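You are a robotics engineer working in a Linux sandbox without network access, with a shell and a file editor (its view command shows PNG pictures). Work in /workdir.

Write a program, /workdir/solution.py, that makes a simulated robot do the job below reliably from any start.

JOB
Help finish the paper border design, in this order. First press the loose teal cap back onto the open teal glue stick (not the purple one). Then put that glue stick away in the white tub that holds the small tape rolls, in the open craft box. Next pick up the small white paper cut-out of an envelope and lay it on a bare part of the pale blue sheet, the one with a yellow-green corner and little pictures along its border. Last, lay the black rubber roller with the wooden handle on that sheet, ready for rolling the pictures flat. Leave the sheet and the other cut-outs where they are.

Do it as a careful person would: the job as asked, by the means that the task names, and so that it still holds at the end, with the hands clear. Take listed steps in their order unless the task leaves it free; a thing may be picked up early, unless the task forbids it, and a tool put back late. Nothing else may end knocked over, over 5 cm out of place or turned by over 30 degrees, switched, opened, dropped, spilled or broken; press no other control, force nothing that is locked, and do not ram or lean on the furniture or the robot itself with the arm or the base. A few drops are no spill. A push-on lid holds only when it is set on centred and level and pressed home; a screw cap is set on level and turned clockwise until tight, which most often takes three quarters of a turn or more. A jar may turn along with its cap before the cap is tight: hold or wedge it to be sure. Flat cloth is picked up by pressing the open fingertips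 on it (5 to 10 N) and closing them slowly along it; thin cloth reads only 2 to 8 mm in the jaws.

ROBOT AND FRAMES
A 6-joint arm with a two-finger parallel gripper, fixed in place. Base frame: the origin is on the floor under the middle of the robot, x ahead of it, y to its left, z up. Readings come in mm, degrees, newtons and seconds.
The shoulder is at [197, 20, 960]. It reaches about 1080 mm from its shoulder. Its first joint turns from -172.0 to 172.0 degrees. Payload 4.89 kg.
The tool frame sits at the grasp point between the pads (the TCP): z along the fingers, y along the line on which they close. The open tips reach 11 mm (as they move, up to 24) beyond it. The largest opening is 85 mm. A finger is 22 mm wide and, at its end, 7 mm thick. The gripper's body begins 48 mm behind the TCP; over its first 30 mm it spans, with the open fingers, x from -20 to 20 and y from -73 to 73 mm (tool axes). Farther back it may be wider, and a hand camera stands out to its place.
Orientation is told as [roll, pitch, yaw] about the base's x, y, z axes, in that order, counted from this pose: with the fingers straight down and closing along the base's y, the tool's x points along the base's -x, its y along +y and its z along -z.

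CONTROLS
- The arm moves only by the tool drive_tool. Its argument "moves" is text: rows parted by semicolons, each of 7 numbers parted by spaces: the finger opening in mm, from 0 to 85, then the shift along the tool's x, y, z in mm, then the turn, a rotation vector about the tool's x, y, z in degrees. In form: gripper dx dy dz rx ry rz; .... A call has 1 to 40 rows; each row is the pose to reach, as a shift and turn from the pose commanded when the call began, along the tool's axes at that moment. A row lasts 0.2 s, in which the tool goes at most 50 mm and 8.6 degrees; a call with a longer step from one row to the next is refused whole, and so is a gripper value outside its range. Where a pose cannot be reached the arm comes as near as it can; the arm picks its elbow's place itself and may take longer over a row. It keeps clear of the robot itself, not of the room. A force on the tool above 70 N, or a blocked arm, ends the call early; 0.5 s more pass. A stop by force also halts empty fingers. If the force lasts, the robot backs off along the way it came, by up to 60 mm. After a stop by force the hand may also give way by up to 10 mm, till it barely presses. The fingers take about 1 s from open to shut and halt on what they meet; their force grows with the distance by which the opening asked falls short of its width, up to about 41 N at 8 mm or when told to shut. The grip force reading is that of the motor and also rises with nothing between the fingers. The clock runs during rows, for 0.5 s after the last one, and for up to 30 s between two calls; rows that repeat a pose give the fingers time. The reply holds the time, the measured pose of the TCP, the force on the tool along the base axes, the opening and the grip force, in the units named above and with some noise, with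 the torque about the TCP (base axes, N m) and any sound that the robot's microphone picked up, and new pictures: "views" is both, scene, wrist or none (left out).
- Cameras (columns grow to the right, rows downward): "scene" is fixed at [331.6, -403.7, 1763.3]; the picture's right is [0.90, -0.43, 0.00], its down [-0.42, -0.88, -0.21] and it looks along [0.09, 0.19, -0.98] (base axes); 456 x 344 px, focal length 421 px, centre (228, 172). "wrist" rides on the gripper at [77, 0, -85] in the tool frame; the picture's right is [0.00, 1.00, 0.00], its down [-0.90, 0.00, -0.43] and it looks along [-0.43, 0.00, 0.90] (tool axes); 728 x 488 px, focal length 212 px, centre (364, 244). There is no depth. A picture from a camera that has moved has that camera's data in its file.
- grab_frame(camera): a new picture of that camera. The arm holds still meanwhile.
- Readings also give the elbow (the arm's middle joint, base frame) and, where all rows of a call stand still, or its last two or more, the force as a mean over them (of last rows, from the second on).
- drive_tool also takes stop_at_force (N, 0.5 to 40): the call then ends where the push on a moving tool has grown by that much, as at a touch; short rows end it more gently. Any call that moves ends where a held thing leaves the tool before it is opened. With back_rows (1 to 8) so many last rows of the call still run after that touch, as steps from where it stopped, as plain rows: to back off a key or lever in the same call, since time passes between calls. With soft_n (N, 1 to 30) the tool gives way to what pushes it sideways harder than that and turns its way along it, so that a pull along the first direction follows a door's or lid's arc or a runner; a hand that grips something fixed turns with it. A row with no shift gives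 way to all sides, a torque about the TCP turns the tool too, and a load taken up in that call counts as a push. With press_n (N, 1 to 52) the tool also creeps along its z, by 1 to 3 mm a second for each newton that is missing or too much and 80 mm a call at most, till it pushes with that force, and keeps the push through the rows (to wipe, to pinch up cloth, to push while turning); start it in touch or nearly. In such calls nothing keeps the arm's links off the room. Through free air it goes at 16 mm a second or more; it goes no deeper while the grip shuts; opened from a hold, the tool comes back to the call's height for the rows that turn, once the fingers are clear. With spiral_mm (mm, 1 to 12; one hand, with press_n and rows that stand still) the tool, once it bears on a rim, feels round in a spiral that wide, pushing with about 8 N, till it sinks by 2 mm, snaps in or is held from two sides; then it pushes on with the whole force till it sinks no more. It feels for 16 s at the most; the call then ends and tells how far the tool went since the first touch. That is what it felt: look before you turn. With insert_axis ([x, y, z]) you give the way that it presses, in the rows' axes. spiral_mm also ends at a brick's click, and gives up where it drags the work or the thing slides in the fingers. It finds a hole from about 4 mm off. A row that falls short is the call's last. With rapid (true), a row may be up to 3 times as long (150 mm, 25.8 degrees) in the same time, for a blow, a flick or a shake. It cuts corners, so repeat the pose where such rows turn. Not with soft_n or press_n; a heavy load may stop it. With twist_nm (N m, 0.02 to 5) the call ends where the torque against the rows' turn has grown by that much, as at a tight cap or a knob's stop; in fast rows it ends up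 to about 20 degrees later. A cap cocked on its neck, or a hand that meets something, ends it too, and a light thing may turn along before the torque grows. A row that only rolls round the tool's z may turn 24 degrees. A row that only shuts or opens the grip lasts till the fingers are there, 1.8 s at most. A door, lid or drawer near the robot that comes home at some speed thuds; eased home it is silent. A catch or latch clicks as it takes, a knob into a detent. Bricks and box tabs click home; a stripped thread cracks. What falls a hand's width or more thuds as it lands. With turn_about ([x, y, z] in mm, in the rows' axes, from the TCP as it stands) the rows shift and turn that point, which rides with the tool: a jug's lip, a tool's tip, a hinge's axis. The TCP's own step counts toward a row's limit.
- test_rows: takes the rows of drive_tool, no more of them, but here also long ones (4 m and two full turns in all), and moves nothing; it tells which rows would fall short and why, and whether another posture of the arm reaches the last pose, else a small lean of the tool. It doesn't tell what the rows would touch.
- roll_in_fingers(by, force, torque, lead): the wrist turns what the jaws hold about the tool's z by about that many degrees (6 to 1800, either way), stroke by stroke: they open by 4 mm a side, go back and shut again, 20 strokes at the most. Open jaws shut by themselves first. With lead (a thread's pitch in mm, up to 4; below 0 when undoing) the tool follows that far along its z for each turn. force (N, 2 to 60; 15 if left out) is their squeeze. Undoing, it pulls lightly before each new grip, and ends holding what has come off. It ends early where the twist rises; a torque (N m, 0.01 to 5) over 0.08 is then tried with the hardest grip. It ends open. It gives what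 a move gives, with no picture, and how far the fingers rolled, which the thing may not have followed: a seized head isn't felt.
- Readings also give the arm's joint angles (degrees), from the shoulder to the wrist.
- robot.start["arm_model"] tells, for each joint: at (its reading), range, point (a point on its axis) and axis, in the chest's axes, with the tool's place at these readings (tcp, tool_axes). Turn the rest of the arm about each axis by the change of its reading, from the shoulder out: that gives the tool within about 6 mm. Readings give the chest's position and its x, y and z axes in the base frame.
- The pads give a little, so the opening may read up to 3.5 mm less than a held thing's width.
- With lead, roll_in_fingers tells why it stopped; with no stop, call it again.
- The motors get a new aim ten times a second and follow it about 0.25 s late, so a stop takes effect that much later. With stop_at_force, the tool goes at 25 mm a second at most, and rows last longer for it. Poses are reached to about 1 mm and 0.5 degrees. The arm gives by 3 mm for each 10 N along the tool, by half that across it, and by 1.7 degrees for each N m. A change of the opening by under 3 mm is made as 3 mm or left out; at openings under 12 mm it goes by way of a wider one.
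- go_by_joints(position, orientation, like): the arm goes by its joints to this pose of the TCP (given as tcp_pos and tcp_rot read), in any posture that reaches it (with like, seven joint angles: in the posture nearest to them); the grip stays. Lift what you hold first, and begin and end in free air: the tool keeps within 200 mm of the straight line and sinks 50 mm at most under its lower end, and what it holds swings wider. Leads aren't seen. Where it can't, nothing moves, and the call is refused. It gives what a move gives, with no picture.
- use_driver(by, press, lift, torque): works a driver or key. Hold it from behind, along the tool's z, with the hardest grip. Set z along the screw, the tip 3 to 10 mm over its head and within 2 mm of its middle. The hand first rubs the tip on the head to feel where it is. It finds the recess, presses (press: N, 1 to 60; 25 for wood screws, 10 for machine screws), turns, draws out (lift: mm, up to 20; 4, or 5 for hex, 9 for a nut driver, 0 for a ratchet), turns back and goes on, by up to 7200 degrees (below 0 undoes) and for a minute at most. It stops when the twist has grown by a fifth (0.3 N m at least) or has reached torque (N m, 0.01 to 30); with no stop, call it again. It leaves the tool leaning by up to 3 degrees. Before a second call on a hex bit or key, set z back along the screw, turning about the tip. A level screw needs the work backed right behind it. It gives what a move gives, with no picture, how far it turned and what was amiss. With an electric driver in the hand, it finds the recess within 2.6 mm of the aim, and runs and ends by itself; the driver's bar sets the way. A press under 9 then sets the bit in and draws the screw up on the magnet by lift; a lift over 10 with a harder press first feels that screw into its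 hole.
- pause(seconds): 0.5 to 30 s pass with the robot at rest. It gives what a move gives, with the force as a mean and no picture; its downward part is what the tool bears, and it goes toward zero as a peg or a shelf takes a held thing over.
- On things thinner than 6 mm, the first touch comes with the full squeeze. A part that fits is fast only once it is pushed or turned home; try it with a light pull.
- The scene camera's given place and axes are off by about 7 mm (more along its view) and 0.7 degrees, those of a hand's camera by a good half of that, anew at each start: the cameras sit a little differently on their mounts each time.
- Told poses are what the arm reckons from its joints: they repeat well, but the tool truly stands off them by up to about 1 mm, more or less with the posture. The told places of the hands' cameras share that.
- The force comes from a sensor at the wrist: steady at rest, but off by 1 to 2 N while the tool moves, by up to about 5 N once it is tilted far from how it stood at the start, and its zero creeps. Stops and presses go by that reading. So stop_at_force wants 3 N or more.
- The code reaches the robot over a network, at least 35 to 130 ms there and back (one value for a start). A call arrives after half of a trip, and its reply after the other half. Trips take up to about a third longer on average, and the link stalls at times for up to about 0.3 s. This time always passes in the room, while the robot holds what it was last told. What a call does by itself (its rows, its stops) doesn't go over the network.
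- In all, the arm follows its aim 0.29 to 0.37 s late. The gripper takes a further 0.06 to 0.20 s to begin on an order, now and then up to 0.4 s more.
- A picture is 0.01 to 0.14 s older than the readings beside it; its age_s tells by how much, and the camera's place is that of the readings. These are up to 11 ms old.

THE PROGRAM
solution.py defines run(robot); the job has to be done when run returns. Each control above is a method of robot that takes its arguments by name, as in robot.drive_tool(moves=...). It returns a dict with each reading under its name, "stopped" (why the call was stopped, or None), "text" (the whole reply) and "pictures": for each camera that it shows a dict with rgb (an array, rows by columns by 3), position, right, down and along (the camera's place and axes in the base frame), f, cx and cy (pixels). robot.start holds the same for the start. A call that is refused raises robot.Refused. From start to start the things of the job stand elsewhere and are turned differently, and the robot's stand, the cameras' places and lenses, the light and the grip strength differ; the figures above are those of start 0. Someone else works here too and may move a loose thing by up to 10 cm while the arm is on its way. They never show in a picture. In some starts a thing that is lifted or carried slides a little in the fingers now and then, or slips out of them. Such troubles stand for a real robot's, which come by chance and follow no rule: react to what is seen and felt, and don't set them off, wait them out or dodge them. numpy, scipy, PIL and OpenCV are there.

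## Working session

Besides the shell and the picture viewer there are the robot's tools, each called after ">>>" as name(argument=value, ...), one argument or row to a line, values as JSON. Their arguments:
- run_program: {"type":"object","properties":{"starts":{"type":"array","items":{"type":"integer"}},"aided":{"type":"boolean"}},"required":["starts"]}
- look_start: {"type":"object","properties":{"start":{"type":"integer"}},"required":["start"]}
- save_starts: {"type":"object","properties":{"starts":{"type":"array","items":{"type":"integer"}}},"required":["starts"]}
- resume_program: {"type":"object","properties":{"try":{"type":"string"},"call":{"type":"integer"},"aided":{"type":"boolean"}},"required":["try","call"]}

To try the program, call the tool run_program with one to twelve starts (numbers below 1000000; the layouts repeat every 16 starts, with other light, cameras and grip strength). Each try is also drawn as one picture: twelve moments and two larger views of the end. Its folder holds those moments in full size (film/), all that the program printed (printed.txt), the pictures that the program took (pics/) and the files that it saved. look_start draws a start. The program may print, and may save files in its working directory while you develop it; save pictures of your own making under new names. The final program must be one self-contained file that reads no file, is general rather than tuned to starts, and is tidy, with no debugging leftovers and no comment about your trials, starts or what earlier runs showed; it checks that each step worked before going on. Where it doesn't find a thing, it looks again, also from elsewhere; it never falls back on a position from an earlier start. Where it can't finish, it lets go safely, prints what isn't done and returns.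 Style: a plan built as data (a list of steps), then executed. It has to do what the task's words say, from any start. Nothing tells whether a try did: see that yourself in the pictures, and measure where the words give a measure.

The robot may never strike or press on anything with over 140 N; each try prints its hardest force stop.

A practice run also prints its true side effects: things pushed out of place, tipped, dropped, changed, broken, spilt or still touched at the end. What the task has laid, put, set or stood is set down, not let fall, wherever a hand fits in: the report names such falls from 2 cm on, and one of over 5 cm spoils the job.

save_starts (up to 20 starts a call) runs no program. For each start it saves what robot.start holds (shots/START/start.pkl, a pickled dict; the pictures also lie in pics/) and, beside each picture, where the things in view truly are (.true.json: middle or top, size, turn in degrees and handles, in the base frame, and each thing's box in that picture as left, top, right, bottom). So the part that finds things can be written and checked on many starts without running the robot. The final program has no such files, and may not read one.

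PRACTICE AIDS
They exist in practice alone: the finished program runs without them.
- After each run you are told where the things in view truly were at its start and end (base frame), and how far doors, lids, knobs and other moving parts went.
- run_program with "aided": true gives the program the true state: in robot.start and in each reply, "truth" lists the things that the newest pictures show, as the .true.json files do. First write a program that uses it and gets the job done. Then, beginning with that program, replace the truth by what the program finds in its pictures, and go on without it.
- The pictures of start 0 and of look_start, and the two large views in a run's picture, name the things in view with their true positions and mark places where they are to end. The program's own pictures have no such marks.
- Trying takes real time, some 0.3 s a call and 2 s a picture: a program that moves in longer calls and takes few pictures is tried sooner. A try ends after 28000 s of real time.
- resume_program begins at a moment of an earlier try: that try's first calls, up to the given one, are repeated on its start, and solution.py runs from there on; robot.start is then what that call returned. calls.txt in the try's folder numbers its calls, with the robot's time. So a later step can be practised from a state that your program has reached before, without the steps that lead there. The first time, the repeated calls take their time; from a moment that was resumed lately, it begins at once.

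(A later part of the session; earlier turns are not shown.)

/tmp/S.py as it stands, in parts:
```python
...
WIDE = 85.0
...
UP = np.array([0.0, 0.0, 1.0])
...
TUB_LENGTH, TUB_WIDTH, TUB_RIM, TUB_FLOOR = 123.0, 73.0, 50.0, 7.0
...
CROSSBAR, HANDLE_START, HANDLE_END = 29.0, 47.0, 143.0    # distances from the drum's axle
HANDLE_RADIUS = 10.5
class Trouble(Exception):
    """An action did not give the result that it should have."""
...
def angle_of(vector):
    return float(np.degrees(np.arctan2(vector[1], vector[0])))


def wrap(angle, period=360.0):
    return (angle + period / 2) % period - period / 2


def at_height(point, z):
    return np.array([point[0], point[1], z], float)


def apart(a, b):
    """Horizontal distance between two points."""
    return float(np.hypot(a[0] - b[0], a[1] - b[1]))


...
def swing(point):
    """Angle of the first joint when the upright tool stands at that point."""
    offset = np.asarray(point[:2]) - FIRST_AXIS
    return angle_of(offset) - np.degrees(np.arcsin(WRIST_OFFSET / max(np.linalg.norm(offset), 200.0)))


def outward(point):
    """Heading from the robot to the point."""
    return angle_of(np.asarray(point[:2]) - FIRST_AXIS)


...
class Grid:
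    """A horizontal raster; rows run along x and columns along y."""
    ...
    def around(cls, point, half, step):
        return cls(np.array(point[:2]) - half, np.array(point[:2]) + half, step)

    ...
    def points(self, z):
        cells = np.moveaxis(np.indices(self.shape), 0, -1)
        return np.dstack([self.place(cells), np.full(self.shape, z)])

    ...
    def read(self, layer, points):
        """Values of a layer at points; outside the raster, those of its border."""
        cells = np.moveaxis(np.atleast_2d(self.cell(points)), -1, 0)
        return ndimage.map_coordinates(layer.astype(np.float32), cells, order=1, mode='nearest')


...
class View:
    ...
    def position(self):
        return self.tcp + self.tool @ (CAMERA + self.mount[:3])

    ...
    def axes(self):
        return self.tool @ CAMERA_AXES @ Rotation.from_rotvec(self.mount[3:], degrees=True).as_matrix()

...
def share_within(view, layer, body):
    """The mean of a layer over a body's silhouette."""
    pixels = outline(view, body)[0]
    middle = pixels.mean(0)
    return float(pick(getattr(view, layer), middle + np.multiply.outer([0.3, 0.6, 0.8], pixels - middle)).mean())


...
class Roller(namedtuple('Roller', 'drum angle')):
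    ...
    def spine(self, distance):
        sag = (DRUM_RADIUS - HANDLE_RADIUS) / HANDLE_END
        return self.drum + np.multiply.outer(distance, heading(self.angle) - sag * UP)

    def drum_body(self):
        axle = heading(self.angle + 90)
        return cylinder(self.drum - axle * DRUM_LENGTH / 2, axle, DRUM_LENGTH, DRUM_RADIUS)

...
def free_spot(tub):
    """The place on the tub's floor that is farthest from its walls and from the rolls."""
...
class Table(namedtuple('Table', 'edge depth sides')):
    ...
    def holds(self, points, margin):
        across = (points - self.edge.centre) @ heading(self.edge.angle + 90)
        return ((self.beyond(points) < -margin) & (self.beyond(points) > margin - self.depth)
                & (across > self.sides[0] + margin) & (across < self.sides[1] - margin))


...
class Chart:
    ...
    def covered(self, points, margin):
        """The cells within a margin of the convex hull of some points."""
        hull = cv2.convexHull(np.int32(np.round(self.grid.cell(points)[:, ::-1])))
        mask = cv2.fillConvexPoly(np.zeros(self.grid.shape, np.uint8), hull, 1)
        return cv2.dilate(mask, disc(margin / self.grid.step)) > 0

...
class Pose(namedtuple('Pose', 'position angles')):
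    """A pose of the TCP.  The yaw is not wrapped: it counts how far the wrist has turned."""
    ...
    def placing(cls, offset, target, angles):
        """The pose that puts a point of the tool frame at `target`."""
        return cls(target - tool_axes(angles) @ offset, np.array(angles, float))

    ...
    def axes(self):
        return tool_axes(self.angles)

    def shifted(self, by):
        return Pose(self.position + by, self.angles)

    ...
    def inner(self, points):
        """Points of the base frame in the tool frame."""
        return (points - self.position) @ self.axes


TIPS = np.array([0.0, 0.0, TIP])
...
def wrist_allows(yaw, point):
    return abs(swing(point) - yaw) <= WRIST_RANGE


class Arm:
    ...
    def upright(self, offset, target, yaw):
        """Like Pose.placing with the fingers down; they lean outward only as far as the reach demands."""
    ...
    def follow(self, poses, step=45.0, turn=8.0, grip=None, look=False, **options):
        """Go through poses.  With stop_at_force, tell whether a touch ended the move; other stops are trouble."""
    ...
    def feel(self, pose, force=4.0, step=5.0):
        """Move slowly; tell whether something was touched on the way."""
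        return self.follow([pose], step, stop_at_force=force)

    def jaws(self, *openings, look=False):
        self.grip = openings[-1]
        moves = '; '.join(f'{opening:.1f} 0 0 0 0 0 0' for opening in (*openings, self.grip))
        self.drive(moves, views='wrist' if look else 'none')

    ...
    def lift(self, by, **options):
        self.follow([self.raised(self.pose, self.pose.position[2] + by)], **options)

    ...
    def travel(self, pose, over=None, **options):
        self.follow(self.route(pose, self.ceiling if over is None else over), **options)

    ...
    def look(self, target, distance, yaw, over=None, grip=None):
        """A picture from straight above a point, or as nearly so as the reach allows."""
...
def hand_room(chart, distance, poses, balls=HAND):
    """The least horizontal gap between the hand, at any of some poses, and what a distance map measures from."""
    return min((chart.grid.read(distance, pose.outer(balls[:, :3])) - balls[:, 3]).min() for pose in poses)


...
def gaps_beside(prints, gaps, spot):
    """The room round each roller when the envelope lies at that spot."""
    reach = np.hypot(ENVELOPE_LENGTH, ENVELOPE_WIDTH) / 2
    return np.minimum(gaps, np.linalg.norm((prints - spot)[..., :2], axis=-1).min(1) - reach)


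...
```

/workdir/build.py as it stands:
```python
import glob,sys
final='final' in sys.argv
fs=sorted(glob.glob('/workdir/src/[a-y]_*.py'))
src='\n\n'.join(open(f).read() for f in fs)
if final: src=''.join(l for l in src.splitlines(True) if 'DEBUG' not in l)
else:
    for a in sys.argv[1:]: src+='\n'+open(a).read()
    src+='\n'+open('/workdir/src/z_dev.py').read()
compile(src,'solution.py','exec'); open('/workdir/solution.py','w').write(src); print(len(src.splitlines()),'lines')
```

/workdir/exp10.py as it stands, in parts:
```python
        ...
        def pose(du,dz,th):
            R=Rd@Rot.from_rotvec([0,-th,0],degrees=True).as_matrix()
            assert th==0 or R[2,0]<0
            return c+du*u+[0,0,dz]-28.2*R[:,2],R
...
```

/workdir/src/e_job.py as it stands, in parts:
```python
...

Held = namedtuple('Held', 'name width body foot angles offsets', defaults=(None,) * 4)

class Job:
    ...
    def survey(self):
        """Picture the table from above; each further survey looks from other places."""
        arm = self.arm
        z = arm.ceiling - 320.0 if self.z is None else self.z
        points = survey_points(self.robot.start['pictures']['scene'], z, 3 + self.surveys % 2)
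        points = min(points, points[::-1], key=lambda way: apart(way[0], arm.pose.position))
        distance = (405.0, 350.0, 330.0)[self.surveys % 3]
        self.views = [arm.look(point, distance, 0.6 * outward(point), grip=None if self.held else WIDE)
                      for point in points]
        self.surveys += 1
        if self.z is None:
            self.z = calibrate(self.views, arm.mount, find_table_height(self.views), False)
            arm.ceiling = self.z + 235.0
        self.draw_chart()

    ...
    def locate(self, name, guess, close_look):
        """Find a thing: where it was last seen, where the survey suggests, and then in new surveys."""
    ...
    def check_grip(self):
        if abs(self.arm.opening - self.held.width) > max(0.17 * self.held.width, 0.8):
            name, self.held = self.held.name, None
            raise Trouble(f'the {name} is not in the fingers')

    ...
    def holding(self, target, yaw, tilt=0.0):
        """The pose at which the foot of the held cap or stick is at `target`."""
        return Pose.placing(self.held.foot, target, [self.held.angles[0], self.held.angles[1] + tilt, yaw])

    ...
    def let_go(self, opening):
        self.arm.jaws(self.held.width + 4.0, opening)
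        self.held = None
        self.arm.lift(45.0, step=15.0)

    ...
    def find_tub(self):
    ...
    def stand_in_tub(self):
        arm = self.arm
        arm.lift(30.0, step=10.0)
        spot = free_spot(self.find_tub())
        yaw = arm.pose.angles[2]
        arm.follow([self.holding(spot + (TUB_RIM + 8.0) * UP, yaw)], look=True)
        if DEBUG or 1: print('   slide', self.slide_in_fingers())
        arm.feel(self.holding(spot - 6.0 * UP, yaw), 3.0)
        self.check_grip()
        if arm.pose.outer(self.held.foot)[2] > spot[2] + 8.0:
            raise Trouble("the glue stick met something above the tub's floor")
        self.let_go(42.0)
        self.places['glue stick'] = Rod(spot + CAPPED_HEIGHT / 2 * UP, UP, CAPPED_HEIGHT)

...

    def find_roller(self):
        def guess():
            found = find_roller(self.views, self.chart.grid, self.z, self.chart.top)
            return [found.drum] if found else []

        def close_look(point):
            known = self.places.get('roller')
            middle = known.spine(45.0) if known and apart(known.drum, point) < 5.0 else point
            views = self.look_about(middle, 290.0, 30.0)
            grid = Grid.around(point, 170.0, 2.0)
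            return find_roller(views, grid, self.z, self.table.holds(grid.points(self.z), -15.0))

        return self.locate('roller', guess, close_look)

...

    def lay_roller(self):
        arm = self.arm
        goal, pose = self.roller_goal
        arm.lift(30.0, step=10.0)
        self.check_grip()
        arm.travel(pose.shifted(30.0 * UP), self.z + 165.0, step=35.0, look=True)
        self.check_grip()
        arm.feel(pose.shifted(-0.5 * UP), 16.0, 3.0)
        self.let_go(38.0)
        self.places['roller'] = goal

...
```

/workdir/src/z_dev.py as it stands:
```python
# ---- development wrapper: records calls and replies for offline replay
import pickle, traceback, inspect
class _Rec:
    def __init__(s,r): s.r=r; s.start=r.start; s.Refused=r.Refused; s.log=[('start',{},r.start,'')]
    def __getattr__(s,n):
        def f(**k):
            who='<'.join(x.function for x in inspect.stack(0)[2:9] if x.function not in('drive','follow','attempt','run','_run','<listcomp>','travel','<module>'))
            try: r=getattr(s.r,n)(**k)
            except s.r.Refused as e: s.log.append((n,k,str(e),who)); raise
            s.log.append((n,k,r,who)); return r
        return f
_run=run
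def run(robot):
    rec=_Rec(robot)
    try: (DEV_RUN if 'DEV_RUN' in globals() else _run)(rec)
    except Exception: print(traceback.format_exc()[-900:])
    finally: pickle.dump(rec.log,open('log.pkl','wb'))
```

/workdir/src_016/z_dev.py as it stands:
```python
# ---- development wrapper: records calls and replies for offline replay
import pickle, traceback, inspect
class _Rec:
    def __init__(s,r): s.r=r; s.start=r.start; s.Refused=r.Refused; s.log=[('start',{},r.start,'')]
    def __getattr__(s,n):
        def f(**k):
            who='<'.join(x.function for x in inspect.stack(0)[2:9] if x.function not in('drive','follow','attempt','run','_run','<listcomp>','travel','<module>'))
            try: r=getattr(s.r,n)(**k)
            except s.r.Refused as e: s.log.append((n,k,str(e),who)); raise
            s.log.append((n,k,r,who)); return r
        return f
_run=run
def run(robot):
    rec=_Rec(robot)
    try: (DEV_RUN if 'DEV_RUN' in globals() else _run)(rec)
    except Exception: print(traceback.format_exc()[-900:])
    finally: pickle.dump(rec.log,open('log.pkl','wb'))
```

```bash
cd /workdir && python3 - <<'E'
p='src/e_job.py'; s=open(p).read()
a=s.index("    def find_roller(self):"); b=s.index("    def lay_roller(self):")
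s=s[:a]+'''    def find_roller(self, yaw=None):
        def guess():
            found = find_roller(self.views, self.chart.grid, self.z, self.chart.top)
            return [found.drum] if found else []

        def close_look(point):
            known = self.places.get('roller')
            middle = known.spine(CROSSBAR) if known and apart(known.drum, point) < 5.0 else point
            aim = (280.0, outward(point)) if yaw is None else (215.0, yaw)
            view = self.arm.look(at_height(middle, self.z), *aim, grip=WIDE)
            grid = Grid.around(point, 170.0, 2.0)
            return find_roller([view], grid, self.z, self.table.holds(grid.points(self.z), -25.0))

        return self.locate('roller', guess, close_look)

    def plan_roller(self, roller):
        """A grasp on the handle, next to the frame; where the roller is to lie; and the turn between them."""
        arm, sheet, chart = self.arm, self.sheet, self.chart
        tall = chart.distance(chart.tall & ~chart.covered(roller.drum_body(), 14.0))
        gaps = gaps_beside(sheet.prints, sheet.gaps, self.places['envelope'].centre)
        options = []
        for distance, flip in itertools.product((HANDLE_START + 12.0, HANDLE_START + 28.0), (0.0, 180.0)):
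            point = roller.spine(distance)
            yaw = swing(point) + wrap(roller.angle + flip - swing(point))
            lean = np.radians(np.abs(arm.upright(TIPS - 8.0 * UP, point, yaw).angles[:2]))
            dip = (point[2] - self.z - 2.5 - np.sin(lean) @ [AT_HANDLE / 2 + 7.0, 11.0]) / np.cos(lean).prod()
            grasp = arm.upright(TIPS - min(dip, 10.0) * UP, point, yaw)
            room = min(hand_room(chart, tall, [grasp]), 15.0)
            for goal, gap in zip(sheet.rollers, gaps):
                turn = swing(goal.drum) + wrap(yaw + goal.angle - roller.angle - swing(goal.drum)) - yaw
                if gap > gaps.max() - 12.0 and wrist_allows(yaw, point) and wrist_allows(yaw + turn, goal.spine(distance)):
                    options.append((gap + 2 * room - 0.02 * abs(turn) - 0.5 * distance - 0.04 * flip, grasp, goal, turn))
        if not options:
            raise Trouble('the wrist cannot turn the roller onto the sheet')
        return max(options, key=lambda option: option[0])[1:]

    def take_roller(self):
        arm, roller = self.arm, self.find_roller()
        for _ in range(4):
            earlier, roller = roller, self.find_roller(self.plan_roller(roller)[0].angles[2])
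            if apart(earlier.spine(HANDLE_START), roller.spine(HANDLE_START)) < 6.0:
                break
        grasp, goal, turn = self.plan_roller(roller)
        arm.travel(grasp.shifted(-45.0 * grasp.axes[:, 2]), self.z + 130.0, grip=AT_HANDLE, look=True)
        if share_within(arm.view, 'dark', roller.drum_body()) < 0.85:
            raise Trouble('the roller has been moved')
        if arm.feel(grasp):
            raise Trouble('the fingers met something beside the handle')
        arm.jaws(26.0, 0.0, look=True)
        self.held = Held('roller', 2 * HANDLE_RADIUS - 1.0, foot=arm.pose.inner(roller.drum))
        self.check_grip()
        self.roller_goal = goal, Pose.placing(self.held.foot, goal.drum, arm.pose.angles + turn * UP)

'''+s[b:]
s=s.replace("self.let_go(38.0)","self.let_go(AT_HANDLE)")
s=s.replace("Held = namedtuple(","AT_HANDLE = 38.0          # opening of the jaws beside the roller's handle\n\nHeld = namedtuple(")
s=s.replace("        arm.lift(30.0, step=10.0)\n        self.check_grip()\n        arm.travel(pose.shifted(30.0 * UP)","        arm.lift(30.0, step=10.0, look=True)\n        self.check_grip()\n        arm.travel(pose.shifted(45.0 * UP)")
s=s.replace("""        arm = self.arm
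        arm.lift(30.0, step=10.0)
        spot = free_spot(self.find_tub())
        yaw = arm.pose.angles[2]
        arm.follow([self.holding(spot + (TUB_RIM + 8.0) * UP, yaw)], look=True)
""","""        arm, tub = self.arm, self.places['tub']
        spot = free_spot(tub)
        yaw = swing(spot) + wrap(angle_of(spot - tub.centre) - swing(spot))
        yaw = yaw if wrist_allows(yaw, spot) else swing(spot)
        hover = self.holding(spot + (TUB_RIM + 8.0) * UP, yaw)
        arm.follow([Pose(at_height(arm.pose.position, hover.position[2]), arm.pose.angles)], step=15.0)
        arm.follow([hover], step=25.0, look=True)
""")
open(p,'w').write(s)
E
python3 build.py
```

```text
1734 lines
```

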